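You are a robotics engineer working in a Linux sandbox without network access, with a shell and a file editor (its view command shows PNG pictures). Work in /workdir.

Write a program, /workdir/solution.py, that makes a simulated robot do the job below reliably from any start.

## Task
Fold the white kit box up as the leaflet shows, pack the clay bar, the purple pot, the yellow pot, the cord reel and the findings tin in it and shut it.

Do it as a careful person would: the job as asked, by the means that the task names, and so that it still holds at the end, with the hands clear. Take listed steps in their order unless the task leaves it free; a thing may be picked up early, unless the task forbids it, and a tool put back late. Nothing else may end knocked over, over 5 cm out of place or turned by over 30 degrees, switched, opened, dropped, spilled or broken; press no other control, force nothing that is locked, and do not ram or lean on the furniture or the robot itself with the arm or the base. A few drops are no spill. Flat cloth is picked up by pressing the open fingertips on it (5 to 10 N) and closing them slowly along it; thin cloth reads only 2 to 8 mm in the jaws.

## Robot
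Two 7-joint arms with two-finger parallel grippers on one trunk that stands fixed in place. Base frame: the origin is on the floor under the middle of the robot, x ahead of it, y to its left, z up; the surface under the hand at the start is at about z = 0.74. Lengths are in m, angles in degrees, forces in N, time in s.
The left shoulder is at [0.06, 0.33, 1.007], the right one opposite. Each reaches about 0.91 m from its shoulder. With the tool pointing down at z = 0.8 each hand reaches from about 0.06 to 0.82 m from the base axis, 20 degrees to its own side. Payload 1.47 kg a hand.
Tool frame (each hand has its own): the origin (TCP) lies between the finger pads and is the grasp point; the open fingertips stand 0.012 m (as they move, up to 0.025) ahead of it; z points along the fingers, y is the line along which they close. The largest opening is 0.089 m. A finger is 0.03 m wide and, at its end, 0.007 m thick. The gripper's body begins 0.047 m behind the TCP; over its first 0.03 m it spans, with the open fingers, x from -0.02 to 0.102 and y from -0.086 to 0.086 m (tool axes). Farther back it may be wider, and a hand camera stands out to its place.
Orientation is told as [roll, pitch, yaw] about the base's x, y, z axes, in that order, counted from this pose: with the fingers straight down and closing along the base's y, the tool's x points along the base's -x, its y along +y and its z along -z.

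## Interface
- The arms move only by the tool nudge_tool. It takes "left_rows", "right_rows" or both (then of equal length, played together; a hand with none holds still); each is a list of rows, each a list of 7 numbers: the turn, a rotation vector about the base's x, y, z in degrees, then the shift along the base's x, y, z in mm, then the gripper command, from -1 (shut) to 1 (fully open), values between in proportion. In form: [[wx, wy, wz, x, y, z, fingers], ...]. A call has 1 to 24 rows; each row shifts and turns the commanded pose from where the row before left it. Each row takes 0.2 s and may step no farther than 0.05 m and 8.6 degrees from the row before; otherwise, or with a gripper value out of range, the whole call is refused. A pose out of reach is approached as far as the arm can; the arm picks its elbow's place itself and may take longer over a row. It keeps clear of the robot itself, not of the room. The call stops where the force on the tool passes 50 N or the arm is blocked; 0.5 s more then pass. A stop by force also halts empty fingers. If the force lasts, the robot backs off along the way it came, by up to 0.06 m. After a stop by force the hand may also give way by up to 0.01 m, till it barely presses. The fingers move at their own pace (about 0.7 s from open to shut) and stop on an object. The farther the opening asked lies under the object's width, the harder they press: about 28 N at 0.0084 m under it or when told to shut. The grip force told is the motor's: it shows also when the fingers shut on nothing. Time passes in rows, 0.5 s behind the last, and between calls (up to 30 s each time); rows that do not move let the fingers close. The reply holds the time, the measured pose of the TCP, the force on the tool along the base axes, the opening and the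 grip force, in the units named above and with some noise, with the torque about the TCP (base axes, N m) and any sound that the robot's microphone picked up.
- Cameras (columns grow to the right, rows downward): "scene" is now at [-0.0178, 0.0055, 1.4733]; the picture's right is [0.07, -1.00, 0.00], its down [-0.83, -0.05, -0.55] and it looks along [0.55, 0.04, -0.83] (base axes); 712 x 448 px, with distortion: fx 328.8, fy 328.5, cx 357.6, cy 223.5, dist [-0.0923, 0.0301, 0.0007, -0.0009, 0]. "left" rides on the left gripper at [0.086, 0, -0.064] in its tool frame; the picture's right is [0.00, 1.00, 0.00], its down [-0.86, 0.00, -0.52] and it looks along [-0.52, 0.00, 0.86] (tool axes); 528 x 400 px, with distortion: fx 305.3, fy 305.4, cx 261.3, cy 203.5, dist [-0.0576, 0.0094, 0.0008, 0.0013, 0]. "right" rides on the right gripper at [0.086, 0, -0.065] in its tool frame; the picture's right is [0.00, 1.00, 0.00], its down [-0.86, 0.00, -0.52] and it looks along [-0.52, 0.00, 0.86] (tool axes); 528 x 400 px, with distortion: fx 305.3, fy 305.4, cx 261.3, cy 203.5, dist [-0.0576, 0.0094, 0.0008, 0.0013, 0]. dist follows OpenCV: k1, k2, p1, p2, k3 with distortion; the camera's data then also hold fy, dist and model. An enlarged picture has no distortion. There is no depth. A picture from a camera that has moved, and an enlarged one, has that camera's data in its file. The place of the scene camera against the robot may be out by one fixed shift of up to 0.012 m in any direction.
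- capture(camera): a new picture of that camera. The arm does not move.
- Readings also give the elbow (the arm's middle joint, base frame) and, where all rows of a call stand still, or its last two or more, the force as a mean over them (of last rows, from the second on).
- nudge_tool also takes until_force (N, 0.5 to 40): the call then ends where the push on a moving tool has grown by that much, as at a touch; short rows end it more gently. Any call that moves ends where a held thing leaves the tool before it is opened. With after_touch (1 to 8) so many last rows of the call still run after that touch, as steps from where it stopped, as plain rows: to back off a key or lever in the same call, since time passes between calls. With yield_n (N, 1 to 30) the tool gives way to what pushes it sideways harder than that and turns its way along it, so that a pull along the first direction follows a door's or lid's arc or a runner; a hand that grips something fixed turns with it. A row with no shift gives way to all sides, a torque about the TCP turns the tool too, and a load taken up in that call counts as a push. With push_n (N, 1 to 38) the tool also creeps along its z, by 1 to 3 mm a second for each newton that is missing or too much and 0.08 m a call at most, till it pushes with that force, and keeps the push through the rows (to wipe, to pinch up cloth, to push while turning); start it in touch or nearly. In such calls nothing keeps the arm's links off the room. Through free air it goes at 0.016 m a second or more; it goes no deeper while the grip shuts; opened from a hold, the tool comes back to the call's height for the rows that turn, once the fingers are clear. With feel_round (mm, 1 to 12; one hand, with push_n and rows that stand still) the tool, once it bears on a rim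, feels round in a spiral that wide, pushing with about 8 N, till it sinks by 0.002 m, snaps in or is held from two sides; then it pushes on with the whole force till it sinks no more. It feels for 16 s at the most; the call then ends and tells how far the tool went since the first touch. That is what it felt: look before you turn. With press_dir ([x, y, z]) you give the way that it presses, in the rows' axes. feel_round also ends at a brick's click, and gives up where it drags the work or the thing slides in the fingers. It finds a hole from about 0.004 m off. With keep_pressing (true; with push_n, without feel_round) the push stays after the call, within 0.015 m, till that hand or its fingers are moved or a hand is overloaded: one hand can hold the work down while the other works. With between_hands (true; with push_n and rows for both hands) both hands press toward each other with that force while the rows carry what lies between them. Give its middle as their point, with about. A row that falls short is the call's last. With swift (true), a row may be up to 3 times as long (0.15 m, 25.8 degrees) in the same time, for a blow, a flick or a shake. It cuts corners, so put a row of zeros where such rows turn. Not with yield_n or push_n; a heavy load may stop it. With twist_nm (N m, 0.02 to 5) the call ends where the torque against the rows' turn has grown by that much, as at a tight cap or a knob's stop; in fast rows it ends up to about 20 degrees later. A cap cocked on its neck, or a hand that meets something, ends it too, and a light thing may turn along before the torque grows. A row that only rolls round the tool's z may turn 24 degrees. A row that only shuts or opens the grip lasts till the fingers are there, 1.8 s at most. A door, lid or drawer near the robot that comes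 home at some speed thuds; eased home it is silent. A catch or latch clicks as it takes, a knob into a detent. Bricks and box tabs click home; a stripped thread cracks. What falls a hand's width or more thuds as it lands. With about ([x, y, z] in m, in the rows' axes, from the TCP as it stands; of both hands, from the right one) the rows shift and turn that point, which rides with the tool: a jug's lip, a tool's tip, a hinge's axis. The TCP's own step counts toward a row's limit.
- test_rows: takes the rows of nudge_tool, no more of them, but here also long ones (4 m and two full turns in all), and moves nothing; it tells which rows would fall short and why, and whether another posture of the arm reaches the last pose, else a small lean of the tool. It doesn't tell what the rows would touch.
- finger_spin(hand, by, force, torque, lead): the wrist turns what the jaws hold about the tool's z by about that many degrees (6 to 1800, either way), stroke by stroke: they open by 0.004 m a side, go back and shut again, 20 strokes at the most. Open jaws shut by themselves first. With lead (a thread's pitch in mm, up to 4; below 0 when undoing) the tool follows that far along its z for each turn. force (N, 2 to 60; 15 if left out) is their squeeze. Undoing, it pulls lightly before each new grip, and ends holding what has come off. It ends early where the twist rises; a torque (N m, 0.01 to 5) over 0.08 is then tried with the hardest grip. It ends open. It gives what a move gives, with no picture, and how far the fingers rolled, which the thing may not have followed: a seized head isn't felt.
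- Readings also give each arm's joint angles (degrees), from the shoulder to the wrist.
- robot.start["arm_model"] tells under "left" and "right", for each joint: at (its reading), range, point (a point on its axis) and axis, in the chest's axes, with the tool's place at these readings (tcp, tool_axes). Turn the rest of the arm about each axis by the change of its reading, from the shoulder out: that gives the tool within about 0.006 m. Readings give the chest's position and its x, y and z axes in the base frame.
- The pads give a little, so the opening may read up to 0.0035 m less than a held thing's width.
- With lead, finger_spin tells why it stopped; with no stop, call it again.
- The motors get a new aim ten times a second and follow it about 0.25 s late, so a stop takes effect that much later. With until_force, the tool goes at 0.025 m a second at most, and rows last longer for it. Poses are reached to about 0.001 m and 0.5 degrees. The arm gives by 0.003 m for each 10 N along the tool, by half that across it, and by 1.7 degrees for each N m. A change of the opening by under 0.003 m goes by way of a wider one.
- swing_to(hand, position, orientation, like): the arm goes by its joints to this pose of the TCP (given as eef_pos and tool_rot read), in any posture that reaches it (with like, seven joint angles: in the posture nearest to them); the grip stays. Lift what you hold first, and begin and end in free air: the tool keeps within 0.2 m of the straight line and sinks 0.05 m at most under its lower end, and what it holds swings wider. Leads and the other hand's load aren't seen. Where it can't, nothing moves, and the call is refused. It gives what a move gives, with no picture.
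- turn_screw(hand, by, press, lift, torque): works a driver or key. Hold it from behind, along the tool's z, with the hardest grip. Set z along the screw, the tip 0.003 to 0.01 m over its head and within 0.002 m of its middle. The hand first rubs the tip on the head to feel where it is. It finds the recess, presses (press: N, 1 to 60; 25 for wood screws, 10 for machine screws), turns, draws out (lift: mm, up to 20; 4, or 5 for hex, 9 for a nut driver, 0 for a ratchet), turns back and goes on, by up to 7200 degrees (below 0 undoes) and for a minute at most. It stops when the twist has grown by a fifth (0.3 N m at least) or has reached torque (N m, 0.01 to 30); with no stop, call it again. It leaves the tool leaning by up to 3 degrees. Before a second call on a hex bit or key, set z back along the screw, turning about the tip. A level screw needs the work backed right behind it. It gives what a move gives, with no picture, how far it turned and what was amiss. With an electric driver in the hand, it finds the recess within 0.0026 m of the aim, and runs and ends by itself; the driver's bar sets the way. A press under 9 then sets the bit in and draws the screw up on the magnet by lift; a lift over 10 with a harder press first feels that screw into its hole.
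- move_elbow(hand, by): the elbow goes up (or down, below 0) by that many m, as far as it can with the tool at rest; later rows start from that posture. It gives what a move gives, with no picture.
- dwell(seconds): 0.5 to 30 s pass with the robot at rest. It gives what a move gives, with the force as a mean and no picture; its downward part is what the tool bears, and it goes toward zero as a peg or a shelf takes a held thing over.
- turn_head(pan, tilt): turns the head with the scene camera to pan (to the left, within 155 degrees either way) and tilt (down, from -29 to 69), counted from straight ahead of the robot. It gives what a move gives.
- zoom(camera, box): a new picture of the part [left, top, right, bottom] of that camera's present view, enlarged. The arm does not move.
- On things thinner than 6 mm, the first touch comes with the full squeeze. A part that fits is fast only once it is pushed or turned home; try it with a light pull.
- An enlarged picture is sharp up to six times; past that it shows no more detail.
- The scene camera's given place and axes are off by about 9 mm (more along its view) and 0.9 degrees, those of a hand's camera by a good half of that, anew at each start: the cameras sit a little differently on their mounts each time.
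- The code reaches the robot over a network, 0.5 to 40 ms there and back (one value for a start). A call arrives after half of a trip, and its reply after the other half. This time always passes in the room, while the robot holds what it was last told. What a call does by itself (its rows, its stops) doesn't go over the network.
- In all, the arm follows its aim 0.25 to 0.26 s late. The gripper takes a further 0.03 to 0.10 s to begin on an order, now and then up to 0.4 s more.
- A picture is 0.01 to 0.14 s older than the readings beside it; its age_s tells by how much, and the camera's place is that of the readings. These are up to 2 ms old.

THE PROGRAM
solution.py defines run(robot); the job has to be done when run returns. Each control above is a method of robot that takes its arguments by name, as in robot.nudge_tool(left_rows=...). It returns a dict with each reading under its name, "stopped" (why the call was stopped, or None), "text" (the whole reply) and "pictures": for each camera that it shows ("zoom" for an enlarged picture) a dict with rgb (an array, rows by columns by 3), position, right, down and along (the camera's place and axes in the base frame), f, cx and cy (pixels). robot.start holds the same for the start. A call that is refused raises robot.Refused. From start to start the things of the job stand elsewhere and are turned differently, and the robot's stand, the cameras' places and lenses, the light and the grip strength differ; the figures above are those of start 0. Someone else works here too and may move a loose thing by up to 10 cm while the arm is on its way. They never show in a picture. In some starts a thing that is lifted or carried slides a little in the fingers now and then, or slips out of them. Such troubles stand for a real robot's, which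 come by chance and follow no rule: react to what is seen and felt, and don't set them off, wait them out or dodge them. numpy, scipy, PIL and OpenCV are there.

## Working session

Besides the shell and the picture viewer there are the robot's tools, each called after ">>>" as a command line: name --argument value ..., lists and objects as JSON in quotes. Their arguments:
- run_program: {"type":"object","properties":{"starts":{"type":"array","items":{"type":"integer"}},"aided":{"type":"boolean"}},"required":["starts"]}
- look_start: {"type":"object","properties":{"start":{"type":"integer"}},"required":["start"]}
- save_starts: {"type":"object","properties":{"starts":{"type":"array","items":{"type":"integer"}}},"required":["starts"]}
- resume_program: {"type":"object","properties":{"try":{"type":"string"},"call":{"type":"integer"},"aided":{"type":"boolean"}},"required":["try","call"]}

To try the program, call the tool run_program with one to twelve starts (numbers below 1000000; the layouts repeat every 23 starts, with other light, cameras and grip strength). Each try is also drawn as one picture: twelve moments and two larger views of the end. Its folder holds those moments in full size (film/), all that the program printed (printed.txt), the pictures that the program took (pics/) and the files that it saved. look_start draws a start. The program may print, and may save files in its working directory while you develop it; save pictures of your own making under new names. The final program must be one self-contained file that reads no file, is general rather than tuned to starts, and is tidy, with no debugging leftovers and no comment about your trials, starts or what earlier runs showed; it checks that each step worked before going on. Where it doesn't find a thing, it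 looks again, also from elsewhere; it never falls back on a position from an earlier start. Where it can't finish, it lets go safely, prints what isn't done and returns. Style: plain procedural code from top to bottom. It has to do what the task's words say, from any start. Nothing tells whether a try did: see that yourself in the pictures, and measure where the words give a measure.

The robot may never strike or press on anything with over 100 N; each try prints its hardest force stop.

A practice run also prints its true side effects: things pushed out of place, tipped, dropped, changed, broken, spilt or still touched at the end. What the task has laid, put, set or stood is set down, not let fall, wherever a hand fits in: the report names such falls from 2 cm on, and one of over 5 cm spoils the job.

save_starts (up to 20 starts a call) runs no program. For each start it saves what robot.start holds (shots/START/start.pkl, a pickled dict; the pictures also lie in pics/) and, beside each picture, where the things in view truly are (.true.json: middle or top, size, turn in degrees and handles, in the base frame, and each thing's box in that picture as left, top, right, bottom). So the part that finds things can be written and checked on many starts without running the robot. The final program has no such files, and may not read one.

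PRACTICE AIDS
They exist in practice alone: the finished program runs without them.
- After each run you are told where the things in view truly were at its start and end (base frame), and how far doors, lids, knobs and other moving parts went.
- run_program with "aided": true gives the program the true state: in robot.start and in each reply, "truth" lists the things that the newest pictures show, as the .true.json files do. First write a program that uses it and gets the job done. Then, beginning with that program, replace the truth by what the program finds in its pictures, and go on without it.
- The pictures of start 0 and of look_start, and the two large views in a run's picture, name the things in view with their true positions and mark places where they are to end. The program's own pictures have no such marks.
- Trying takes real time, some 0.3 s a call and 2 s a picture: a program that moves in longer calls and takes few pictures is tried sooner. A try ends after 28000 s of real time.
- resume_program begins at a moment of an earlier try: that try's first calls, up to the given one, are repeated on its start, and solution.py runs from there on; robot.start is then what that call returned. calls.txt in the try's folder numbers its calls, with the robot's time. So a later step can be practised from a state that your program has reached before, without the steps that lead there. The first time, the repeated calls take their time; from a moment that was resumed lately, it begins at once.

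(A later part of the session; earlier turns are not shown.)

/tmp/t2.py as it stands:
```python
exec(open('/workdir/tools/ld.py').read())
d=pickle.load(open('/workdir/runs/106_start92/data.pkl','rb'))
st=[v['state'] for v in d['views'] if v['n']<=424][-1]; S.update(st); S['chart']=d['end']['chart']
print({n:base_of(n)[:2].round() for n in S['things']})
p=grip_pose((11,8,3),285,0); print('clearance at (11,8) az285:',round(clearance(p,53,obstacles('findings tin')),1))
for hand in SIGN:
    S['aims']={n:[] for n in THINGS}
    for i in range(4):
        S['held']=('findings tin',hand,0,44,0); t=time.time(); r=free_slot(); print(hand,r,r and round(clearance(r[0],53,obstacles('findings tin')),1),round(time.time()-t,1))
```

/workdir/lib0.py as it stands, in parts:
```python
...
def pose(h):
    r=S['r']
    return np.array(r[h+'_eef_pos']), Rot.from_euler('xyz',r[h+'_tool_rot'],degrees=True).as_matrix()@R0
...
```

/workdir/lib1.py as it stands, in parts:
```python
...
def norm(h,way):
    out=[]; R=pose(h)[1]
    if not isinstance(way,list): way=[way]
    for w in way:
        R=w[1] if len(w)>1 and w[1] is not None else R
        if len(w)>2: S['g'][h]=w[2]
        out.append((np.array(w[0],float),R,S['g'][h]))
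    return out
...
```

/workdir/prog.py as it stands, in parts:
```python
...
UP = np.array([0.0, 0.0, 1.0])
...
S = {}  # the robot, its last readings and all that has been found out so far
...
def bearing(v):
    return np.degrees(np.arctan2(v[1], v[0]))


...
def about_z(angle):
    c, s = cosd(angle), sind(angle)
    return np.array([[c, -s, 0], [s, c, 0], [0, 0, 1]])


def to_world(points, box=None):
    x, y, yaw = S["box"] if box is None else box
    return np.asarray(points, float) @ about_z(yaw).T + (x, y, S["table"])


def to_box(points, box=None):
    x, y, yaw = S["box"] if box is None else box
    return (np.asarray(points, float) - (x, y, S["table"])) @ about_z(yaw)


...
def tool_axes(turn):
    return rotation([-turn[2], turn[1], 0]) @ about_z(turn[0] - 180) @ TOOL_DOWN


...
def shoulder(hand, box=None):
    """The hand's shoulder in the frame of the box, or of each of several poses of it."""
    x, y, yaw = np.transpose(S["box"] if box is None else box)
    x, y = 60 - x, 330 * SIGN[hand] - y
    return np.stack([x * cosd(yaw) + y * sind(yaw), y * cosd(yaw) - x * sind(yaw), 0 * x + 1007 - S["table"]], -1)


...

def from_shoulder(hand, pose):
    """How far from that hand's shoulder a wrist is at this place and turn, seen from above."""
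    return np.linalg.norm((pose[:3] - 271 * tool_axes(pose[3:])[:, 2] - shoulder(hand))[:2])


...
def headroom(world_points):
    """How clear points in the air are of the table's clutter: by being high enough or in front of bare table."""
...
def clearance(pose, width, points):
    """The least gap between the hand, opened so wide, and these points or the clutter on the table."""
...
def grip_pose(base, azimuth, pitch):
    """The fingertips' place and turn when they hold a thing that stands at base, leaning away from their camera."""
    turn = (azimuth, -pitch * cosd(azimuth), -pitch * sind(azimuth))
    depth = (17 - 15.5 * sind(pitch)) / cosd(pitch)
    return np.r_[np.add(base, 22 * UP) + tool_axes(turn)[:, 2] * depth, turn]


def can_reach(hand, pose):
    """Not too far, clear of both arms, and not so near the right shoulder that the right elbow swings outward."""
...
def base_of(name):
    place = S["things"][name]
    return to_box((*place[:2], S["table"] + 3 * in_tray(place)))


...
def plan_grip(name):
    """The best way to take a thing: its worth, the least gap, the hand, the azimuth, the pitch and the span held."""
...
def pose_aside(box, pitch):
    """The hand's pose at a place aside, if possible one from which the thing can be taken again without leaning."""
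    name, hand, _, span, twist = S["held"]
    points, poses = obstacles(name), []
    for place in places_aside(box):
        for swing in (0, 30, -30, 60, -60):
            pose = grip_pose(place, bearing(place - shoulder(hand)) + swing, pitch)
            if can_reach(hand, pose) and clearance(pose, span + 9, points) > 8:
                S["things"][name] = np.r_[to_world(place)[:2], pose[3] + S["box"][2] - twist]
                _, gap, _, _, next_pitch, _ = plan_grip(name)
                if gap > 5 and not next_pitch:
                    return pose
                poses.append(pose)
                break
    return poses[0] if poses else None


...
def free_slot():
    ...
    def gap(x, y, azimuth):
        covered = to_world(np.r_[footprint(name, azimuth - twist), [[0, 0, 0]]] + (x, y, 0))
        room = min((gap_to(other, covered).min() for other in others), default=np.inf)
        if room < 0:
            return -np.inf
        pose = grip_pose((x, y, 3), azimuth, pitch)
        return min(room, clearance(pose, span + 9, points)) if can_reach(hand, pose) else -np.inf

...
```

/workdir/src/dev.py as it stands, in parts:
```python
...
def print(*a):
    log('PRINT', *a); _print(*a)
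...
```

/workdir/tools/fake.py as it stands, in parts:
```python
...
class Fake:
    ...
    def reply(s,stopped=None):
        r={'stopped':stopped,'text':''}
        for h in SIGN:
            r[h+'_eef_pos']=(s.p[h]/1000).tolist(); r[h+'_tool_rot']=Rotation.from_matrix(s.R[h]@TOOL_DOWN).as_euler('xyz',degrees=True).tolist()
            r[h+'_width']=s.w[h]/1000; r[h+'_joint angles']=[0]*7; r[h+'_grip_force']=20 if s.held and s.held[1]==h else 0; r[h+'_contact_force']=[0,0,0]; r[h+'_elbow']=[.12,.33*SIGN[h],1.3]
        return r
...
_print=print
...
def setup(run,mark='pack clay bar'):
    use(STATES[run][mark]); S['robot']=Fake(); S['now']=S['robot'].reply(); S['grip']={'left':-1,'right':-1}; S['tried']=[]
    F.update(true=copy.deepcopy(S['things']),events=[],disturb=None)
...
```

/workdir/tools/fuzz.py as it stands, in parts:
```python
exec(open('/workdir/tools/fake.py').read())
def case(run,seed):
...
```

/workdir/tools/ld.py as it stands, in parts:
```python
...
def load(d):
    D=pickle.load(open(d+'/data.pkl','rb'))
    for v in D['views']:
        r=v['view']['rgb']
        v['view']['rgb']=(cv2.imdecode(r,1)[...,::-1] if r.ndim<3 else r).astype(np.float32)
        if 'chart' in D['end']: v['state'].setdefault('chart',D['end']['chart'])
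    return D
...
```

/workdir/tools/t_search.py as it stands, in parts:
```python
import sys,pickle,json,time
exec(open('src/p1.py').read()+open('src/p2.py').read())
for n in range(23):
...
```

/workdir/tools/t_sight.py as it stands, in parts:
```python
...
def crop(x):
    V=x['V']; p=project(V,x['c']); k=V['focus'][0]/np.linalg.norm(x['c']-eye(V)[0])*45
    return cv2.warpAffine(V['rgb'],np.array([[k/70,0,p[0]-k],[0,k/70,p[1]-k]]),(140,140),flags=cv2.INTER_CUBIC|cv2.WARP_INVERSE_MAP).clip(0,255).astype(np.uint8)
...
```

>>> run_program --starts '[111,113,115,116,117,206]'

```text
start 111: the program ran to its end; ended at 939 s after 501 calls; force stops 0; side effects: none; picture: runs/107_start111/film.png
truly, at the start (base frame, m): white kit box middle [0.568, 0.067, 0.741], turned -102.0 degrees; clay bar middle [0.734, -0.202, 0.751], turned -162.0 degrees; white kit box inside top [0.57, 0.066, 0.743], turned -102.0 degrees; purple pot middle [0.881, -0.239, 0.752], turned 87.0 degrees; yellow pot middle [0.831, -0.109, 0.752], turned -5.0 degrees; cord reel middle [0.609, -0.185, 0.752], turned -114.0 degrees; findings tin middle [0.542, -0.147, 0.75], turned -175.0 degrees; white kit box wall top middle [0.442, 0.094, 0.741], turned to -0.0 degrees (shut 90.0, open 0.0); white kit box inner wall middle [0.415, 0.1, 0.741], turned to 0.0 degrees (shut 90.0, open 0.0); white kit box front wall middle [0.469, 0.088, 0.741], turned to -0.0 degrees (shut 90.0, open 0.0); leaflet middle [0.61, -0.359, 0.873], turned -180.0 degrees; white kit box left front ear middle [0.492, 0.2, 0.741], turned to -0.0 degrees (shut 90.0, open 0.0); white kit box right front ear middle [0.444, -0.022, 0.741], turned to -0.0 degrees (shut 90.0, open 0.0); white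 kit box left side middle [0.592, 0.178, 0.741], turned to 0.0 degrees (shut 90.0, open 0.0); white kit box right side middle [0.544, -0.044, 0.741], turned to 0.0 degrees (shut 90.0, open 0.0); white kit box back wall middle [0.667, 0.045, 0.741], turned to -0.0 degrees (shut 90.0, open 0.0)
truly, at the end (base frame, m): white kit box middle [0.418, 0.002, 0.741], turned -82.0 degrees; leaflet middle [0.61, -0.359, 0.873], turned -180.0 degrees; white kit box left side middle [0.406, 0.09, 0.766], turned to 89.7 degrees (shut 90.0, open 0.0); white kit box left lid wing middle [0.411, 0.085, 0.768], turned to 94.2 degrees (shut 90.0, open 0.0); white kit box left back ear middle [0.482, 0.073, 0.766], turned to 89.5 degrees (shut 90.0, open 0.0); white kit box right side middle [0.431, -0.086, 0.766], turned to 89.7 degrees (shut 90.0, open 0.0); white kit box right lid wing middle [0.435, -0.081, 0.768], turned to 90.9 degrees (shut 90.0, open 0.0); white kit box left front ear middle [0.337, 0.051, 0.766], turned to 89.6 degrees (shut 90.0, open 0.0); white kit box lid middle [0.425, 0.003, 0.787], turned to 95.0 degrees (shut 90.0, open 0.0); white kit box right back ear middle [0.5, -0.049, 0.766], turned to 89.5 degrees (shut 90.0, open 0.0); white kit box back wall middle [0.495, 0.013, 0.766], turned to 87.6 degrees (shut 90.0, open 0.0); white kit box wall top middle [0.345, -0.009, 0.791], turned to 86.7 degrees (shut 90.0, open 0.0); white kit box inner wall middle [0.349, -0.008, 0.767], turned to 92.4 degrees (shut 90.0, open 0.0); white kit box lid flap middle [0.354, -0.007, 0.764], turned to 84.7 degrees (shut 90.0, open 0.0); white kit box front wall middle [0.342, -0.009, 0.766], turned to 89.4 degrees (shut 90.0, open 0.0)
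truly, parts that move: white kit box wall top turns from 90 (shut) to 0 (open) degrees: -0 at the start, -0 to 89.2 on the way, 86.7 at the end; white kit box inner wall turns from 90 (shut) to 0 (open) degrees: 0 at the start, 0 to 110.6 on the way, 92.4 at the end; white kit box front wall turns from 90 (shut) to 0 (open) degrees: -0 at the start, -0.1 to 90.7 on the way, 89.4 at the end; white kit box left front ear turns from 90 (shut) to 0 (open) degrees: -0 at the start, -0 to 162 on the way, 89.6 at the end; white kit box right front ear turns from 90 (shut) to 0 (open) degrees: -0 at the start, -0 to 164.3 on the way, 89.6 at the end; white kit box left side turns from 90 (shut) to 0 (open) degrees: 0 at the start, 0 to 126.8 on the way, 89.7 at the end; white kit box right side turns from 90 (shut) to 0 (open) degrees: 0 at the start, 0 to 125.9 on the way, 89.7 at the end; white kit box back wall turns from 90 (shut) to 0 (open) degrees: -0 at the start, -0.1 to 90.5 on the way, 87.6 at the end
Trouble in pack: stopped in row 6 (right hand): the arm was blocked (forearm on something outside); the commanded pose is now the measured one
Trouble in pack: the yellow pot was missed
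The box is folded, packed and shut.

start 113: the program ran to its end; ended at 951 s after 481 calls; force stops 0; side effects: none; picture: runs/107_start113/film.png
truly, at the start (base frame, m): white kit box middle [0.556, -0.033, 0.741], turned -31.0 degrees; clay bar middle [0.773, -0.007, 0.751], turned -75.0 degrees; white kit box inside top [0.556, -0.031, 0.743], turned -31.0 degrees; purple pot middle [0.862, 0.228, 0.752], turned 116.0 degrees; yellow pot middle [0.859, 0.064, 0.752], turned 29.0 degrees; cord reel middle [0.692, -0.277, 0.752], turned 69.0 degrees; findings tin middle [0.707, -0.125, 0.75], turned 145.0 degrees; white kit box left back ear middle [0.51, 0.112, 0.741], turned to 0.0 degrees (shut 90.0, open 0.0); white kit box left lid wing middle [0.57, 0.192, 0.741], turned to 0.0 degrees (shut 90.0, open 0.0); white kit box left side middle [0.458, 0.026, 0.741], turned to 0.0 degrees (shut 90.0, open 0.0); white kit box back wall middle [0.608, 0.054, 0.741], turned to -0.0 degrees (shut 90.0, open 0.0); white kit box lid middle [0.657, 0.136, 0.741], turned to 0.0 degrees (shut 90.0, open 0.0); white kit box left front ear middle [0.406, -0.062, 0.741], turned to -0.0 degrees (shut 90.0, open 0.0); white kit box lid flap middle [0.704, 0.215, 0.741], turned to 0.0 degrees (shut 90.0, open 0.0); white kit box front wall middle [0.503, -0.12, 0.741], turned to -0.0 degrees (shut 90.0, open 0.0)
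truly, at the end (base frame, m): white kit box middle [0.427, 0.014, 0.741], turned -82.0 degrees; yellow pot middle [0.399, -0.027, 0.755], turned -86.0 degrees; white kit box left side middle [0.414, 0.102, 0.766], turned to 89.7 degrees (shut 90.0, open 0.0); white kit box left lid wing middle [0.42, 0.097, 0.768], turned to 93.8 degrees (shut 90.0, open 0.0); white kit box left back ear middle [0.491, 0.085, 0.766], turned to 89.4 degrees (shut 90.0, open 0.0); white kit box right side middle [0.439, -0.074, 0.766], turned to 89.7 degrees (shut 90.0, open 0.0); white kit box right lid wing middle [0.443, -0.069, 0.768], turned to 90.1 degrees (shut 90.0, open 0.0); white kit box left front ear middle [0.346, 0.063, 0.766], turned to 89.6 degrees (shut 90.0, open 0.0); white kit box right back ear middle [0.508, -0.037, 0.766], turned to 89.5 degrees (shut 90.0, open 0.0); white kit box lid middle [0.434, 0.015, 0.787], turned to 95.0 degrees (shut 90.0, open 0.0); white kit box wall top middle [0.354, 0.004, 0.791], turned to 86.6 degrees (shut 90.0, open 0.0); white kit box back wall middle [0.504, 0.025, 0.766], turned to 87.6 degrees (shut 90.0, open 0.0); white kit box inner wall middle [0.358, 0.005, 0.767], turned to 92.5 degrees (shut 90.0, open 0.0); white kit box lid flap middle [0.362, 0.005, 0.764], turned to 84.7 degrees (shut 90.0, open 0.0); white kit box front wall middle [0.351, 0.004, 0.766], turned to 89.4 degrees (shut 90.0, open 0.0)
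truly, parts that move: white kit box left back ear turns from 90 (shut) to 0 (open) degrees: 0 at the start, 0 to 163.1 on the way, 89.4 at the end; white kit box left lid wing turns from 90 (shut) to 0 (open) degrees: 0 at the start, 0 to 163.3 on the way, 93.8 at the end; white kit box left side turns from 90 (shut) to 0 (open) degrees: 0 at the start, 0 to 128.9 on the way, 89.7 at the end; white kit box back wall turns from 90 (shut) to 0 (open) degrees: -0 at the start, -0.2 to 90.1 on the way, 87.6 at the end; white kit box lid turns from 90 (shut) to 0 (open) degrees: 0 at the start, -9.1 to 95.1 on the way, 95 at the end; white kit box left front ear turns from 90 (shut) to 0 (open) degrees: -0 at the start, -0 to 161.8 on the way, 89.6 at the end; white kit box lid flap turns from 90 (shut) to 0 (open) degrees: 0 at the start, 0 to 124.8 on the way, 84.7 at the end; white kit box front wall turns from 90 (shut) to 0 (open) degrees: -0 at the start, -0 to 90.6 on the way, 89.4 at the end
Trouble in shut_lid: the lid is caught on a wall
The box is folded, packed and shut.

start 115: the program ran to its end; ended at 899 s after 483 calls; force stops 0; side effects: none; picture: runs/107_start115/film.png
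truly, at the start (base frame, m): white kit box middle [0.538, 0.069, 0.741], turned -96.0 degrees; clay bar middle [0.565, -0.179, 0.751], turned 156.0 degrees; white kit box inside top [0.539, 0.068, 0.743], turned -96.0 degrees; purple pot middle [0.65, -0.195, 0.752], turned 101.0 degrees; yellow pot middle [0.857, -0.227, 0.752], turned -34.0 degrees; cord reel middle [0.394, -0.128, 0.752], turned -37.0 degrees; findings tin middle [0.308, -0.121, 0.75], turned 87.0 degrees; leaflet middle [0.58, -0.363, 0.873], turned 180.0 degrees; white kit box inner wall middle [0.382, 0.085, 0.741], turned to 0.0 degrees (shut 90.0, open 0.0); white kit box wall top middle [0.409, 0.082, 0.741], turned to -0.0 degrees (shut 90.0, open 0.0); white kit box front wall middle [0.437, 0.079, 0.741], turned to -0.0 degrees (shut 90.0, open 0.0); white kit box right front ear middle [0.424, -0.033, 0.741], turned to -0.0 degrees (shut 90.0, open 0.0); white kit box left front ear middle [0.448, 0.192, 0.741], turned to -0.0 degrees (shut 90.0, open 0.0); white kit box right side middle [0.525, -0.045, 0.741], turned to 0.0 degrees (shut 90.0, open 0.0); white kit box left side middle [0.55, 0.182, 0.741], turned to 0.0 degrees (shut 90.0, open 0.0); white kit box right back ear middle [0.626, -0.055, 0.741], turned to 0.0 degrees (shut 90.0, open 0.0)
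truly, at the end (base frame, m): white kit box middle [0.406, 0.059, 0.741], turned -88.0 degrees; white kit box inside top [0.408, 0.059, 0.743], turned -88.0 degrees; purple pot middle [0.416, 0.096, 0.755], turned 64.0 degrees; yellow pot middle [0.42, 0.024, 0.755], turned -3.0 degrees; cord reel middle [0.37, 0.095, 0.755], turned -61.0 degrees; findings tin middle [0.372, 0.022, 0.753], turned 146.0 degrees; white kit box left side middle [0.403, 0.148, 0.766], turned to 89.7 degrees (shut 90.0, open 0.0); white kit box left lid wing middle [0.408, 0.142, 0.768], turned to 95.1 degrees (shut 90.0, open 0.0); white kit box right side middle [0.41, -0.03, 0.766], turned to 89.7 degrees (shut 90.0, open 0.0); white kit box right lid wing middle [0.415, -0.025, 0.768], turned to 90.3 degrees (shut 90.0, open 0.0); white kit box left front ear middle [0.331, 0.116, 0.766], turned to 89.6 degrees (shut 90.0, open 0.0); white kit box right back ear middle [0.482, 0.001, 0.766], turned to 89.4 degrees (shut 90.0, open 0.0); white kit box left back ear middle [0.477, 0.124, 0.766], turned to 89.4 degrees (shut 90.0, open 0.0); leaflet middle [0.58, -0.363, 0.873], turned 180.0 degrees; white kit box lid middle [0.413, 0.06, 0.787], turned to 95.0 degrees (shut 90.0, open 0.0); white kit box wall top middle [0.333, 0.056, 0.791], turned to 87.4 degrees (shut 90.0, open 0.0)
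truly, parts that move: white kit box inner wall turns from 90 (shut) to 0 (open) degrees: 0 at the start, 0 to 110.3 on the way, 91.7 at the end; white kit box wall top turns from 90 (shut) to 0 (open) degrees: -0 at the start, -0 to 89.8 on the way, 87.4 at the end; white kit box front wall turns from 90 (shut) to 0 (open) degrees: -0 at the start, -0 to 90.7 on the way, 89.4 at the end; white kit box right front ear turns from 90 (shut) to 0 (open) degrees: -0 at the start, -0 to 161.7 on the way, 89.6 at the end; white kit box left front ear turns from 90 (shut) to 0 (open) degrees: -0 at the start, -0 to 163.2 on the way, 89.6 at the end; white kit box right side turns from 90 (shut) to 0 (open) degrees: 0 at the start, 0 to 126.6 on the way, 89.7 at the end; white kit box left side turns from 90 (shut) to 0 (open) degrees: 0 at the start, 0 to 126.1 on the way, 89.7 at the end; white kit box right back ear turns from 90 (shut) to 0 (open) degrees: 0 at the start, 0 to 163.7 on the way, 89.4 at the end
The box is folded, packed and shut.

start 116: the simulator could not run this start; take another

start 117: the program ran to its end; ended at 862 s after 439 calls; force stops 0; side effects: none; picture: runs/107_start117/film.png
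truly, at the start (base frame, m): white kit box middle [0.459, 0.03, 0.741], turned -57.0 degrees; clay bar middle [0.633, -0.171, 0.751], turned -10.0 degrees; white kit box inside top [0.461, 0.031, 0.743], turned -57.0 degrees; purple pot middle [0.819, -0.191, 0.752], turned 174.0 degrees; yellow pot middle [0.68, -0.056, 0.752], turned 133.0 degrees; cord reel middle [0.533, -0.176, 0.752], turned -156.0 degrees; findings tin middle [0.334, -0.176, 0.75], turned -101.0 degrees; white kit box right front ear middle [0.434, -0.121, 0.741], turned to -0.0 degrees (shut 90.0, open 0.0); white kit box inner wall middle [0.327, -0.054, 0.741], turned to -0.0 degrees (shut 90.0, open 0.0); white kit box wall top middle [0.35, -0.04, 0.741], turned to -0.0 degrees (shut 90.0, open 0.0); white kit box front wall middle [0.374, -0.025, 0.741], turned to -0.0 degrees (shut 90.0, open 0.0); white kit box right side middle [0.52, -0.066, 0.741], turned to -0.0 degrees (shut 90.0, open 0.0); white kit box left side middle [0.398, 0.126, 0.741], turned to 0.0 degrees (shut 90.0, open 0.0); white kit box left front ear middle [0.312, 0.07, 0.741], turned to -0.0 degrees (shut 90.0, open 0.0); leaflet middle [0.607, -0.358, 0.873], turned -178.0 degrees; white kit box left back ear middle [0.483, 0.18, 0.741], turned to 0.0 degrees (shut 90.0, open 0.0)
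truly, at the end (base frame, m): white kit box middle [0.387, 0.059, 0.741], turned -79.0 degrees; clay bar middle [0.436, 0.069, 0.754], turned -79.0 degrees; yellow pot middle [0.404, 0.026, 0.755], turned 132.0 degrees; findings tin middle [0.361, 0.016, 0.753], turned -31.0 degrees; white kit box left side middle [0.371, 0.147, 0.766], turned to 89.7 degrees (shut 90.0, open 0.0); white kit box left lid wing middle [0.377, 0.141, 0.769], turned to 94.9 degrees (shut 90.0, open 0.0); white kit box right side middle [0.404, -0.029, 0.766], turned to 89.7 degrees (shut 90.0, open 0.0); white kit box right lid wing middle [0.407, -0.023, 0.769], turned to 90.8 degrees (shut 90.0, open 0.0); white kit box left back ear middle [0.448, 0.133, 0.766], turned to 89.4 degrees (shut 90.0, open 0.0); white kit box left front ear middle [0.304, 0.104, 0.766], turned to 89.6 degrees (shut 90.0, open 0.0); white kit box right back ear middle [0.471, 0.012, 0.766], turned to 89.4 degrees (shut 90.0, open 0.0); leaflet middle [0.607, -0.358, 0.873], turned -178.0 degrees; white kit box lid middle [0.394, 0.06, 0.788], turned to 94.7 degrees (shut 90.0, open 0.0); white kit box right front ear middle [0.326, -0.013, 0.766], turned to 89.6 degrees (shut 90.0, open 0.0); white kit box wall top middle [0.315, 0.046, 0.791], turned to 87.3 degrees (shut 90.0, open 0.0); white kit box back wall middle [0.464, 0.073, 0.766], turned to 87.6 degrees (shut 90.0, open 0.0)
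truly, parts that move: white kit box right front ear turns from 90 (shut) to 0 (open) degrees: -0 at the start, -0 to 163.2 on the way, 89.6 at the end; white kit box inner wall turns from 90 (shut) to 0 (open) degrees: -0 at the start, -0 to 110.5 on the way, 91.9 at the end; white kit box wall top turns from 90 (shut) to 0 (open) degrees: -0 at the start, -0 to 89.4 on the way, 87.3 at the end; white kit box front wall turns from 90 (shut) to 0 (open) degrees: -0 at the start, -0 to 90.6 on the way, 89.4 at the end; white kit box right side turns from 90 (shut) to 0 (open) degrees: -0 at the start, -0 to 124.9 on the way, 89.7 at the end; white kit box left side turns from 90 (shut) to 0 (open) degrees: 0 at the start, 0 to 129.3 on the way, 89.7 at the end; white kit box left front ear turns from 90 (shut) to 0 (open) degrees: -0 at the start, -0 to 165.4 on the way, 89.6 at the end; white kit box left back ear turns from 90 (shut) to 0 (open) degrees: 0 at the start, 0 to 164.6 on the way, 89.4 at the end
The box is folded, packed and shut.

start 206: the program ran to its end; ended at 910 s after 456 calls; force stops 0; side effects: none; picture: runs/107_start206/film.png
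truly, at the start (base frame, m): white kit box middle [0.534, -0.288, 0.741], turned -80.0 degrees; clay bar middle [0.487, -0.502, 0.751], turned 112.0 degrees; white kit box inside top [0.535, -0.288, 0.743], turned -80.0 degrees; purple pot middle [0.569, -0.508, 0.752], turned -101.0 degrees; yellow pot middle [0.737, -0.496, 0.752], turned -105.0 degrees; cord reel middle [0.408, -0.516, 0.752], turned -180.0 degrees; findings tin middle [0.308, -0.424, 0.75], turned 94.0 degrees; white kit box left side middle [0.514, -0.176, 0.741], turned to 0.0 degrees (shut 90.0, open 0.0); white kit box left front ear middle [0.413, -0.193, 0.741], turned to -0.0 degrees (shut 90.0, open 0.0); white kit box left back ear middle [0.614, -0.159, 0.741], turned to 0.0 degrees (shut 90.0, open 0.0); white kit box right front ear middle [0.452, -0.417, 0.741], turned to -0.0 degrees (shut 90.0, open 0.0); white kit box inner wall middle [0.379, -0.314, 0.741], turned to 0.0 degrees (shut 90.0, open 0.0); white kit box wall top middle [0.406, -0.31, 0.741], turned to -0.0 degrees (shut 90.0, open 0.0); white kit box front wall middle [0.434, -0.305, 0.741], turned to -0.0 degrees (shut 90.0, open 0.0); leaflet middle [0.542, -0.665, 0.873], turned -179.0 degrees; white kit box right side middle [0.553, -0.4, 0.741], turned to 0.0 degrees (shut 90.0, open 0.0)
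truly, at the end (base frame, m): white kit box middle [0.413, -0.247, 0.741], turned -72.0 degrees; findings tin middle [0.389, -0.293, 0.753], turned -158.0 degrees; leaflet middle [0.542, -0.665, 0.873], turned -179.0 degrees; white kit box left back ear middle [0.464, -0.166, 0.766], turned to 89.5 degrees (shut 90.0, open 0.0); white kit box left lid wing middle [0.393, -0.167, 0.768], turned to 95.2 degrees (shut 90.0, open 0.0); white kit box back wall middle [0.487, -0.224, 0.766], turned to 87.6 degrees (shut 90.0, open 0.0); white kit box left side middle [0.386, -0.162, 0.766], turned to 89.7 degrees (shut 90.0, open 0.0); white kit box lid middle [0.42, -0.245, 0.787], turned to 95.0 degrees (shut 90.0, open 0.0); white kit box left front ear middle [0.325, -0.212, 0.766], turned to 89.6 degrees (shut 90.0, open 0.0); white kit box wall top middle [0.343, -0.269, 0.791], turned to 87.6 degrees (shut 90.0, open 0.0); white kit box right side middle [0.44, -0.332, 0.766], turned to 89.7 degrees (shut 90.0, open 0.0); white kit box right lid wing middle [0.443, -0.326, 0.768], turned to 90.7 degrees (shut 90.0, open 0.0); white kit box lid flap middle [0.351, -0.267, 0.764], turned to 84.7 degrees (shut 90.0, open 0.0); white kit box inner wall middle [0.346, -0.268, 0.767], turned to 91.6 degrees (shut 90.0, open 0.0); white kit box front wall middle [0.34, -0.27, 0.766], turned to 89.4 degrees (shut 90.0, open 0.0)
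truly, parts that move: white kit box left side turns from 90 (shut) to 0 (open) degrees: 0 at the start, 0 to 125.5 on the way, 89.7 at the end; white kit box left front ear turns from 90 (shut) to 0 (open) degrees: -0 at the start, -0 to 164 on the way, 89.6 at the end; white kit box left back ear turns from 90 (shut) to 0 (open) degrees: 0 at the start, 0 to 165.3 on the way, 89.5 at the end; white kit box right front ear turns from 90 (shut) to 0 (open) degrees: -0 at the start, -0 to 162.4 on the way, 89.6 at the end; white kit box inner wall turns from 90 (shut) to 0 (open) degrees: 0 at the start, 0 to 110.9 on the way, 91.6 at the end; white kit box wall top turns from 90 (shut) to 0 (open) degrees: -0 at the start, -0 to 89.4 on the way, 87.6 at the end; white kit box front wall turns from 90 (shut) to 0 (open) degrees: -0 at the start, -0.1 to 90.1 on the way, 89.4 at the end; white kit box right side turns from 90 (shut) to 0 (open) degrees: 0 at the start, 0 to 126.3 on the way, 89.7 at the end
The box is folded, packed and shut.
```

```bash
cd /workdir; sed -i 's/        if room < 0:/        if room <= 0:/' src/p7.py; cat src/p[0-9].py > prog.py; python3 /tmp/t2.py | tail -8 & cd /workdir; sed -n '335,470p' runs/107_start111/calls.txt | sed 's/ s nudge_tool/n/; s/ s / /' | tr '\n' ';'; echo; ls runs/107_start111/pics | grep -v json | tail -62 | tr '\n' ' '; wait
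```

```text
335 603.1 zoom;336 608.0n;337 609.0 dwell;338 609.0 capture;339 610.9n;340 613.6n;341 614.5n;342 615.4n;343 620.9n;344 622.0n;345 626.1n;346 627.0n;347 627.9n;348 629.4n;349 634.9n;350 635.8n;351 635.8 zoom;352 636.9 zoom;353 637.9 zoom;354 638.0 zoom;355 643.0n;356 644.0 dwell;357 644.0 capture;358 644.9n;359 647.4n;360 648.3n;361 649.2n;362 658.1n;363 662.6n;364 663.5n;365 664.4n;366 665.9n;367 668.6n;368 669.5n;369 671.6n;370 672.7 swing_to;371 676.9n;372 678.1 swing_to;373 678.1 zoom;374 679.9 swing_to;375 679.9 zoom;376 680.9 zoom;377 681.0 zoom;378 684.3n;379 685.4 swing_to;380 687.7n;381 688.7 dwell;382 688.7 capture;383 689.5n;384 692.0n;385 693.9n;386 695.0n;387 700.5n;388 701.6n;389 705.9n;390 706.8n;391 707.7n;392 709.2n;393 712.6n;394 712.7 zoom;395 713.6 zoom;396 714.6 zoom;397 714.7 zoom;398 718.8n;399 719.8 dwell;400 719.8 capture;401 720.6n;402 723.1n;403 724.2n;404 725.1n;405 730.5n;406 734.1n;407 734.1 zoom;408 734.6 zoom;409 735.6 zoom;410 735.7 zoom;411 735.8 zoom;412 740.7n;413 741.7 dwell;414 741.7 capture;415 742.6n;416 745.1n;417 746.0n;418 746.9n;419 751.9n;420 756.4n;421 757.3n;422 758.2n;423 759.7n;424 764.0n;425 764.0 zoom;426 764.0 zoom;427 765.0 zoom;428 765.1 zoom;429 769.8n;430 770.8 dwell;431 770.8 capture;432 771.6n;433 774.1n;434 775.5n;435 776.4n;436 781.9n;437 783.0n;438 787.3n;439 788.2n;440 789.1n;441 790.6n;442 794.1n;443 794.1 zoom;444 795.6 zoom;445 796.8 zoom;446 796.8 zoom;447 801.8n;448 802.8 dwell;449 802.8 capture;450 803.7n;451 806.2n;452 807.1n;453 808.0n;454 813.5n;455 814.6n;456 818.9n;457 819.9n;458 820.8n;459 822.4n;460 825.9n;461 825.9 zoom;462 827.4 zoom;463 828.9 zoom;464 828.9 zoom;465 834.4n;466 835.4 dwell;467 835.4 capture;468 836.2n;469 838.7n;470 839.6n;
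267_zoom.png 268_zoom.png 269_scene.png 270_zoom.png 271_zoom.png 273_zoom.png 281_zoom.png 282_zoom.png 288_zoom.png 305_left.png 307_zoom.png 308_zoom.png 314_zoom.png 331_zoom.png 332_zoom.png 337_zoom.png 354_zoom.png 360_zoom.png 373_zoom.png 377_zoom.png 378_zoom.png 379_zoom.png 382_right.png 396_zoom.png 397_zoom.png 398_zoom.png 399_zoom.png 402_right.png 419_zoom.png 421_zoom.png 422_zoom.png 423_zoom.png 428_right.png 441_zoom.png 442_zoom.png 443_zoom.png 444_zoom.png 447_right.png 455_zoom.png 456_zoom.png 457_zoom.png 458_zoom.png 459_zoom.png 462_right.png 473_zoom.png 474_zoom.png 475_zoom.png 476_zoom.png 480_right.png 492_zoom.png 493_zoom.png 494_zoom.png 495_zoom.png 498_right.png 511_zoom.png 512_zoom.png 513_zoom.png 514_zoom.png 517_right.png 529_zoom.png 530_zoom.png 553_zoom.png left (array([11., 40.,  8.,  0.,  0.,  0.]), 0) 1.4 5.7
left (array([ 11.,  28.,   8., 330.,   0.,  -0.]), 0) 2.2 6.3
left (array([11., 40.,  8.,  0.,  0.,  0.]), 0) 1.4 6.3
left (array([ 11.,  28.,   8., 330.,   0.,  -0.]), 0) 2.2 6.2
right (array([11., 40.,  8.,  0.,  0.,  0.]), 0) 1.4 5.8
right (array([ 11.,  28.,   8., 330.,   0.,  -0.]), 0) 2.2 5.9
right (array([11., 40.,  8.,  0.,  0.,  0.]), 0) 1.4 6.4
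right (array([ 11.,  28.,   8., 330.,   0.,  -0.]), 0) 2.2 9.6
```

View /workdir/runs/107_start111/film.png

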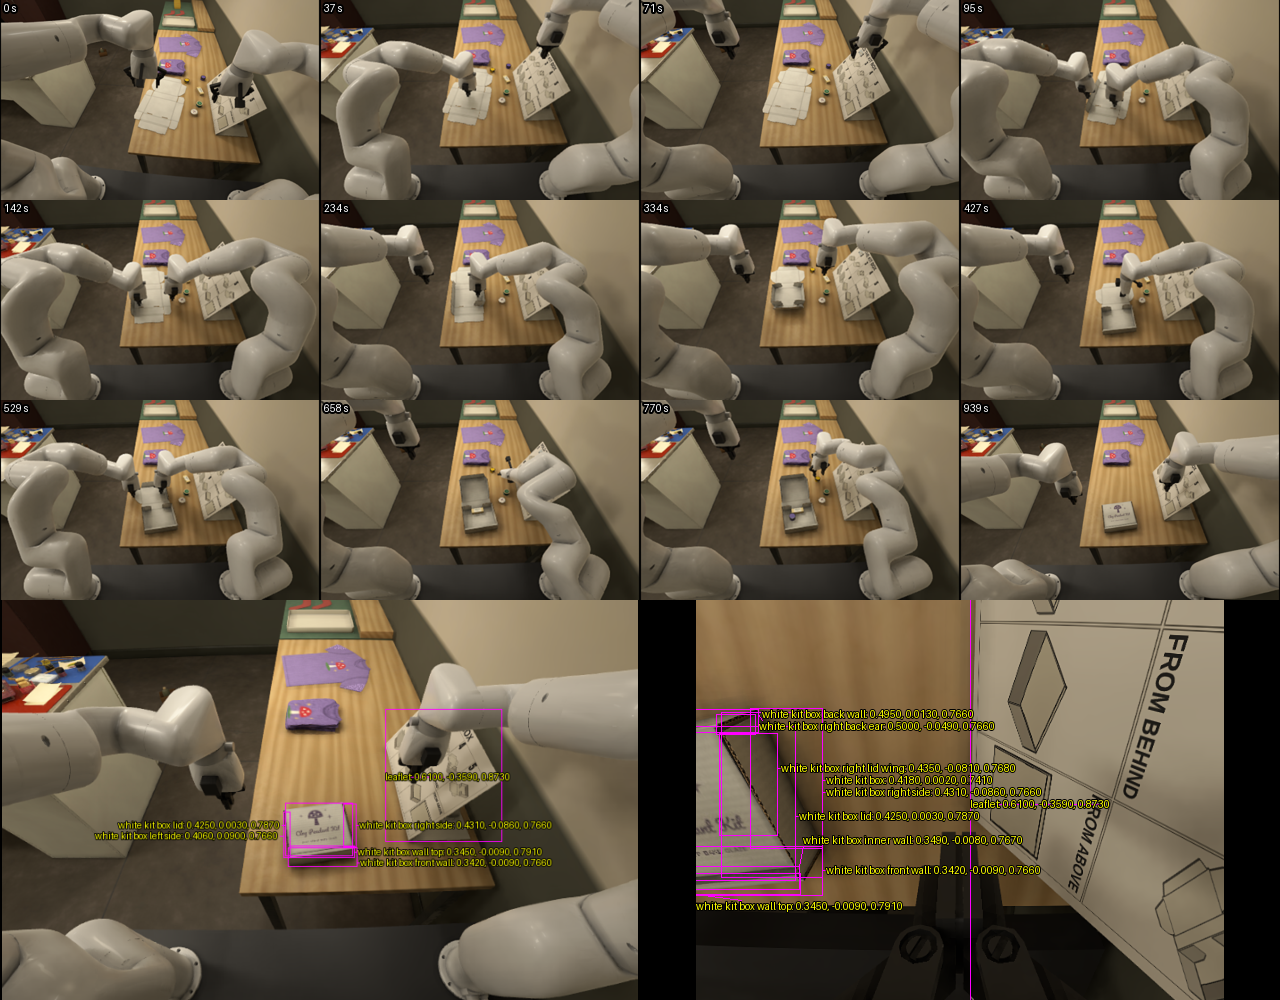

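```bash
cd /workdir; cmp prog_107.py solution.py && echo "solution = prog_107"; ls runs/107_start111/film; python3 - <<'E'
from PIL import Image
import glob
f=sorted(glob.glob('/workdir/runs/107_start111/film/*.png'))
a=Image.open(f[9]).convert('RGB'); w,h=a.size
a=a.crop((int(w*.3),0,int(w*.9),int(h*.8))).resize((960,800),Image.LANCZOS); a.save('/workdir/tmp.png'); print(f[9],w,h)
E
ls -d runs/*start19 runs/*start42 runs/*start65 runs/*start88 2>/dev/null; python3 -c "
import pickle; s=pickle.load(open('/workdir/states.pkl','rb')); print(list(s)); print(list(next(iter(s.values()))))"; cat runs/107_start111/pics/402_right.json | tr -d ' \n' | cut -c1-500; nproc
```

```text
solution = prog_107
00_0s.png
01_37s.png
02_71s.png
03_95s.png
04_142s.png
05_234s.png
06_334s.png
07_427s.png
08_529s.png
09_658s.png
10_770s.png
11_939s.png
/workdir/runs/107_start111/film/09_658s.png 640 400
runs/087_start42
runs/088_start42
runs/089_start42
['081_start27', '081_start30', '081_start43', '082_start32', '082_start41', '082_start50', '084_start31', '084_start34', '084_start44', '084_start68', '084_start73', '085_start23', '085_start24', '085_start25', '085_start26', '086_start114', '086_start28', '086_start29', '086_start33', '086_start36', '087_start38', '087_start39', '087_start42', '087_start53', '093_start137', '093_start54', '093_start66']
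['raise_arms', 'find_box', 'survey', 'fold_side left', 'place_box tray', 'fold_side right', 'fold_ears right', 'fold_ears left', 'raise_front', 'lock_front', 'place_box lid', 'crease_flap', 'crease_wing right', 'crease_wing left', 'raise_lid', 'pack clay bar', 'pack purple pot', 'back_off']
{"position":[0.8717,-0.2332,0.9273],"right":[-0.628,-0.7782,-0.0001],"down":[-0.7177,0.5793,-0.3865],"along":[0.3008,-0.2426,-0.9223],"f":305.3,"cx":261.3,"cy":203.5,"fy":305.4,"dist":[-0.0576,0.0094,0.0008,0.0013,0],"model":"radial","age_s":0.026}
2
```

View /workdir/tmp.png

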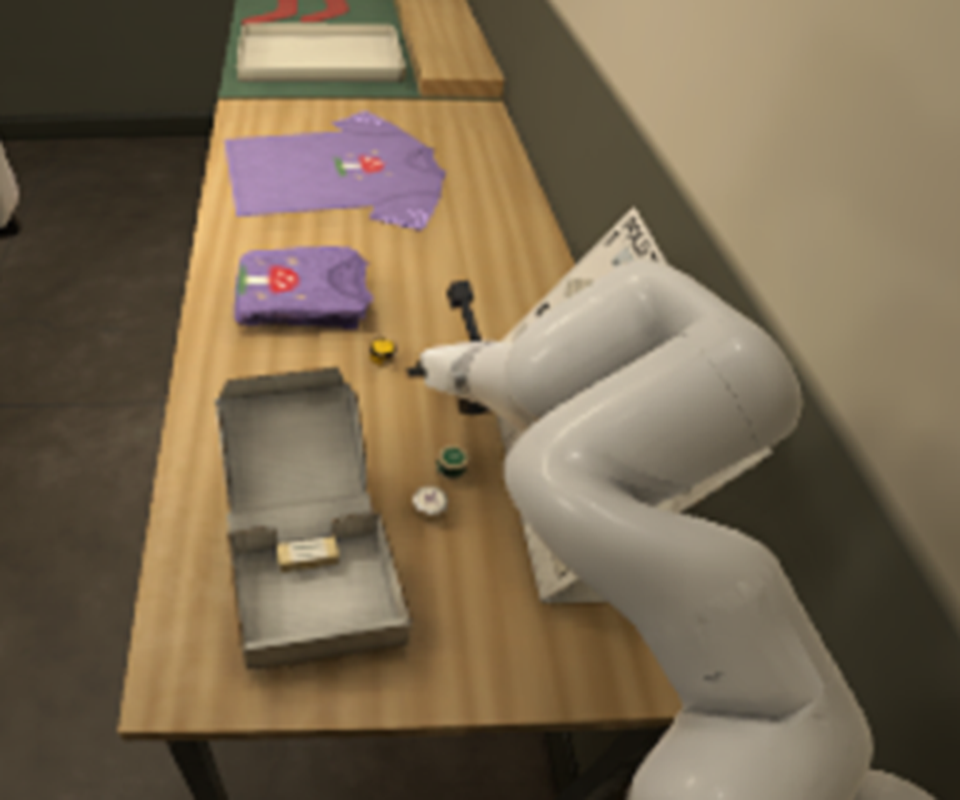

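```bash
cd /workdir; cat > /tmp/t3.py <<'E'
exec(open('/workdir/tools/fake.py').read())
def wr(p): return to_world([p[:3]-271*tool_axes(p[3:])[:,2]])
for run,box in (('087_start42',(418,2,8.)),('087_start42',None),('084_start31',None),('093_start54',None),('081_start43',None),('087_start39',None),('084_start44',None),('085_start23',None)):
    try: setup(run)
    except KeyError: _print(run,'no mark'); continue
    if box: S['box']=np.array(box)
    S['things']['clay bar']=np.r_[to_world((51,0,0))[:2],S['box'][2]+90]; S['packed']={'clay bar':0}
    name=max(S['things'],key=lambda n:S['things'][n][0]); was=S['things'][name].copy()
    _,gap,hand,az,pitch,span=plan_grip(name)
    if hand is None: _print(run,'none'); continue
    for pitch in {pitch,54}:
        S['things'][name]=was.copy(); p=grip_pose(base_of(name),az,pitch); r=S['robot']
        r.R[hand]=about_z(S['box'][2])@tool_axes(p[3:]); r.p[hand]=to_world(p[:3])+20*UP-21*r.R[hand][:,2]; S['now']=r.reply()
        S['held']=(name,hand,pitch,span,0); t=time.time(); q=pose_aside(S['box'],pitch)
        _print(run,name,was[:2].round(),hand,pitch,'pick wrist room',headroom(wr(p)).round(),'| aside',None if q is None else (to_world(q[:3])[:2].round(),round(q[3]+S['box'][2]),wr(q).round(),headroom(wr(q)).round()),round(time.time()-t,1),flush=True)
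E
echo BEFORE; timeout 100 python3 /tmp/t3.py > /tmp/before.txt 2>&1 &
sleep 3; cd /workdir; python3 - <<'E'
def sub(f,old,new):
    s=open(f).read(); assert s.count(old)==1,old; open(f,'w').write(s.replace(old,new))
sub('src/p1.py','''def from_shoulder(hand, pose):
    """How far from that hand's shoulder a wrist is at this place and turn, seen from above."""
    return np.linalg.norm((pose[:3] - 271 * tool_axes(pose[3:])[:, 2] - shoulder(hand))[:2])
''','''def wrist(pose):
    return pose[:3] - 271 * tool_axes(pose[3:])[:, 2]


def from_shoulder(hand, pose):
    """How far from that hand's shoulder a wrist is at this place and turn, seen from above."""
    return np.linalg.norm((wrist(pose) - shoulder(hand))[:2])
''')
sub('src/p7.py','''            if can_reach(hand, pose) and clearance(pose, span + 9, points) > 8:
''','''            forearm_clear = headroom(to_world([wrist(pose)]))[0] > 90
            if forearm_clear and can_reach(hand, pose) and clearance(pose, span + 9, points) > 8:
''')
E
cat src/p[0-9].py > prog.py; grep -n "wrist\b" prog.py | cut -c1-110; timeout 100 python3 /tmp/t3.py > /tmp/after.txt 2>&1; wait; cat /tmp/before.txt; echo AFTER; cat /tmp/after.txt
```

```text
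BEFORE
87:    """How much farther from the shoulder the wrist would be than is comfortable."""
112:def wrist(pose):
117:    """How far from that hand's shoulder a wrist is at this place and turn, seen from above."""
118:    return np.linalg.norm((wrist(pose) - shoulder(hand))[:2])
913:# the right wrist's place nearest to the robot, and the farthest places, each with the hands that may go t
920:        "wrist": (-275, 0, 0),
928:        "wrist": (-73, 0, 0),
983:    cost += (240 - np.linalg.norm((shoulder("right", boxes) - stage["wrist"])[:, :2], axis=1)).clip(0)
1397:        if not S["held"]:  # upright for most of the way, which keeps the wrist away from the shoulder
1551:            forearm_clear = headroom(to_world([wrist(pose)]))[0] > 90
087_start42 purple pot [ 878. -240.] right 54 pick wrist room [225.] | aside (array([ 744., -136.]), 16, array([[ 533., -196.,  917.]]), array([148.])) 5.8
087_start42 purple pot [ 878. -240.] right 48 pick wrist room [210.] | aside (array([ 733., -174.]), 13, array([[ 537., -219.,  938.]]), array([140.])) 0.8
087_start42 purple pot [ 878. -240.] right 54 pick wrist room [205.] | aside (array([ 733., -137.]), -14, array([[520., -85., 917.]]), array([242.])) 1.3
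084_start31 purple pot [ 895. -195.] right 42 pick wrist room [150.] | aside (array([ 743., -166.]), 14, array([[ 567., -208.,  957.]]), array([160.])) 0.7
084_start31 purple pot [ 895. -195.] right 54 pick wrist room [125.] | aside (array([ 743., -166.]), 14, array([[ 530., -217.,  917.]]), array([132.])) 0.7
093_start54 purple pot [ 894. -194.] right 42 pick wrist room [153.] | aside (array([ 736., -167.]), 14, array([[ 559., -209.,  957.]]), array([160.])) 0.8
093_start54 purple pot [ 894. -194.] right 54 pick wrist room [125.] | aside (array([ 736., -167.]), 14, array([[ 523., -218.,  917.]]), array([132.])) 1.0
081_start43 yellow pot [ 858. -264.] right 48 pick wrist room [210.] | aside (array([ 691., -170.]), 14, array([[ 496., -220.,  938.]]), array([133.])) 1.1
081_start43 yellow pot [ 858. -264.] right 54 pick wrist room [208.] | aside (array([ 691., -170.]), 14, array([[ 479., -224.,  917.]]), array([118.])) 0.9
087_start39 purple pot [ 809. -106.] right 24 pick wrist room [217.] | aside (array([ 722., -138.]), 16, array([[ 616., -169.,  999.]]), array([217.])) 0.7
087_start39 purple pot [ 809. -106.] right 54 pick wrist room [122.] | aside (array([ 723., -138.]), 16, array([[ 513., -199.,  917.]]), array([145.])) 1.0
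084_start44 purple pot [861. 226.] left 54 pick wrist room [277.] | aside (array([756., 229.]), -8, array([[539., 260., 917.]]), array([357.])) 0.7
084_start44 purple pot [861. 226.] left 30 pick wrist room [275.] | aside (array([755., 229.]), -8, array([[621., 248., 987.]]), array([341.])) 0.8
085_start23 yellow pot [ 857. -228.] right 54 pick wrist room [82.] | aside (array([ 731., -122.]), -13, array([[517., -75., 917.]]), array([255.])) 0.9
085_start23 yellow pot [ 857. -228.] right 30 pick wrist room [141.] | aside (array([ 750., -180.]), 12, array([[ 618., -209.,  987.]]), array([184.])) 0.7
AFTER
087_start42 purple pot [ 878. -240.] right 54 pick wrist room [225.] | aside (array([ 744., -136.]), 16, array([[ 533., -196.,  917.]]), array([148.])) 6.0
087_start42 purple pot [ 878. -240.] right 48 pick wrist room [210.] | aside (array([ 733., -174.]), 13, array([[ 537., -219.,  938.]]), array([140.])) 0.9
087_start42 purple pot [ 878. -240.] right 54 pick wrist room [205.] | aside (array([ 733., -137.]), -14, array([[520., -85., 917.]]), array([242.])) 1.5
084_start31 purple pot [ 895. -195.] right 42 pick wrist room [150.] | aside (array([ 743., -166.]), 14, array([[ 567., -208.,  957.]]), array([160.])) 0.8
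084_start31 purple pot [ 895. -195.] right 54 pick wrist room [125.] | aside (array([ 743., -166.]), 14, array([[ 530., -217.,  917.]]), array([132.])) 0.8
093_start54 purple pot [ 894. -194.] right 42 pick wrist room [153.] | aside (array([ 736., -167.]), 14, array([[ 559., -209.,  957.]]), array([160.])) 0.9
093_start54 purple pot [ 894. -194.] right 54 pick wrist room [125.] | aside (array([ 736., -167.]), 14, array([[ 523., -218.,  917.]]), array([132.])) 0.8
081_start43 yellow pot [ 858. -264.] right 48 pick wrist room [210.] | aside (array([ 691., -170.]), 14, array([[ 496., -220.,  938.]]), array([133.])) 1.0
081_start43 yellow pot [ 858. -264.] right 54 pick wrist room [208.] | aside (array([ 691., -170.]), 14, array([[ 479., -224.,  917.]]), array([118.])) 0.9
087_start39 purple pot [ 809. -106.] right 24 pick wrist room [217.] | aside (array([ 722., -138.]), 16, array([[ 616., -169.,  999.]]), array([217.])) 0.9
087_start39 purple pot [ 809. -106.] right 54 pick wrist room [122.] | aside (array([ 723., -138.]), 16, array([[ 513., -199.,  917.]]), array([145.])) 0.9
084_start44 purple pot [861. 226.] left 54 pick wrist room [277.] | aside (array([756., 229.]), -8, array([[539., 260., 917.]]), array([357.])) 0.7
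084_start44 purple pot [861. 226.] left 30 pick wrist room [275.] | aside (array([755., 229.]), -8, array([[621., 248., 987.]]), array([341.])) 0.7
085_start23 yellow pot [ 857. -228.] right 54 pick wrist room [82.] | aside (array([ 731., -122.]), -13, array([[517., -75., 917.]]), array([255.])) 1.0
085_start23 yellow pot [ 857. -228.] right 30 pick wrist room [141.] | aside (array([ 750., -180.]), 12, array([[ 618., -209.,  987.]]), array([184.])) 1.0
```

```bash
cd /workdir; cat > /tmp/t4.py <<'E'
exec(open('/workdir/tools/fake.py').read())
setup('087_start42'); S['box']=np.array([418,2,8.])
j=json.load(open('runs/107_start111/pics/269_scene.json')); h=json.load(open('runs/107_start111/pics/428_right.json'))
r,d,a=(np.array(h[k]) for k in ('right','down','along')); x=-.86*d-.52*a; z=-.52*d+.86*a
tcp=np.array(h['position'])*1000-86*x+65*z; tipw=tcp+21*z; _print('second pick over',tipw.round(),'z',z.round(2))
def px(p):
    l=(p-np.array(j['position'])*1000)@np.array([j['right'],j['down'],j['along']]).T; u=l[:2]/l[2]; r2=u@u
    u=u*(1+j['dist'][0]*r2+j['dist'][1]*r2*r2)*j['f']+(j['cx'],j['cy']); return ((u*400/448+(2,0)-(192,0))*2.5).round()
place=to_box((*tipw[:2],S['table']))
for sw in (-30,0,30,60):
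    p=grip_pose(place,bearing(place-shoulder('right'))+sw,54); w=to_world(wrist(p))
    _print(sw,'tip px',px(to_world(p[:3])),'wrist px',px(w),w.round(),'room',headroom(w[None]).round())
_print('shoulder px',px(np.array([60,-330,1100.])))
E
python3 /tmp/t4.py; python3 -c "
from PIL import Image
n=['396_zoom','419_zoom','422_zoom','423_zoom']
ims=[Image.open(f'runs/107_start111/pics/{k}.png').convert('RGB').resize((534,337)) for k in n]
W=Image.new('RGB',(1068,674))
for i,m in enumerate(ims): W.paste(m,(i%2*534,i//2*337))
W.save('tmp.png')"
```

```text
second pick over [ 756. -180.  794.] z [ 0.1  0.  -1. ]
-30 tip px [430. 383.] wrist px [410. 407.] [ 553. -115.  917.] room [218.]
0 tip px [428. 383.] wrist px [509. 409.] [ 548. -225.  917.] room [125.]
30 tip px [426. 384.] wrist px [583. 377.] [ 598. -323.  917.] room [45.]
60 tip px [425. 385.] wrist px [610. 327.] [ 691. -383.  917.] room [-5.]
shoulder px [947. 824.]
```

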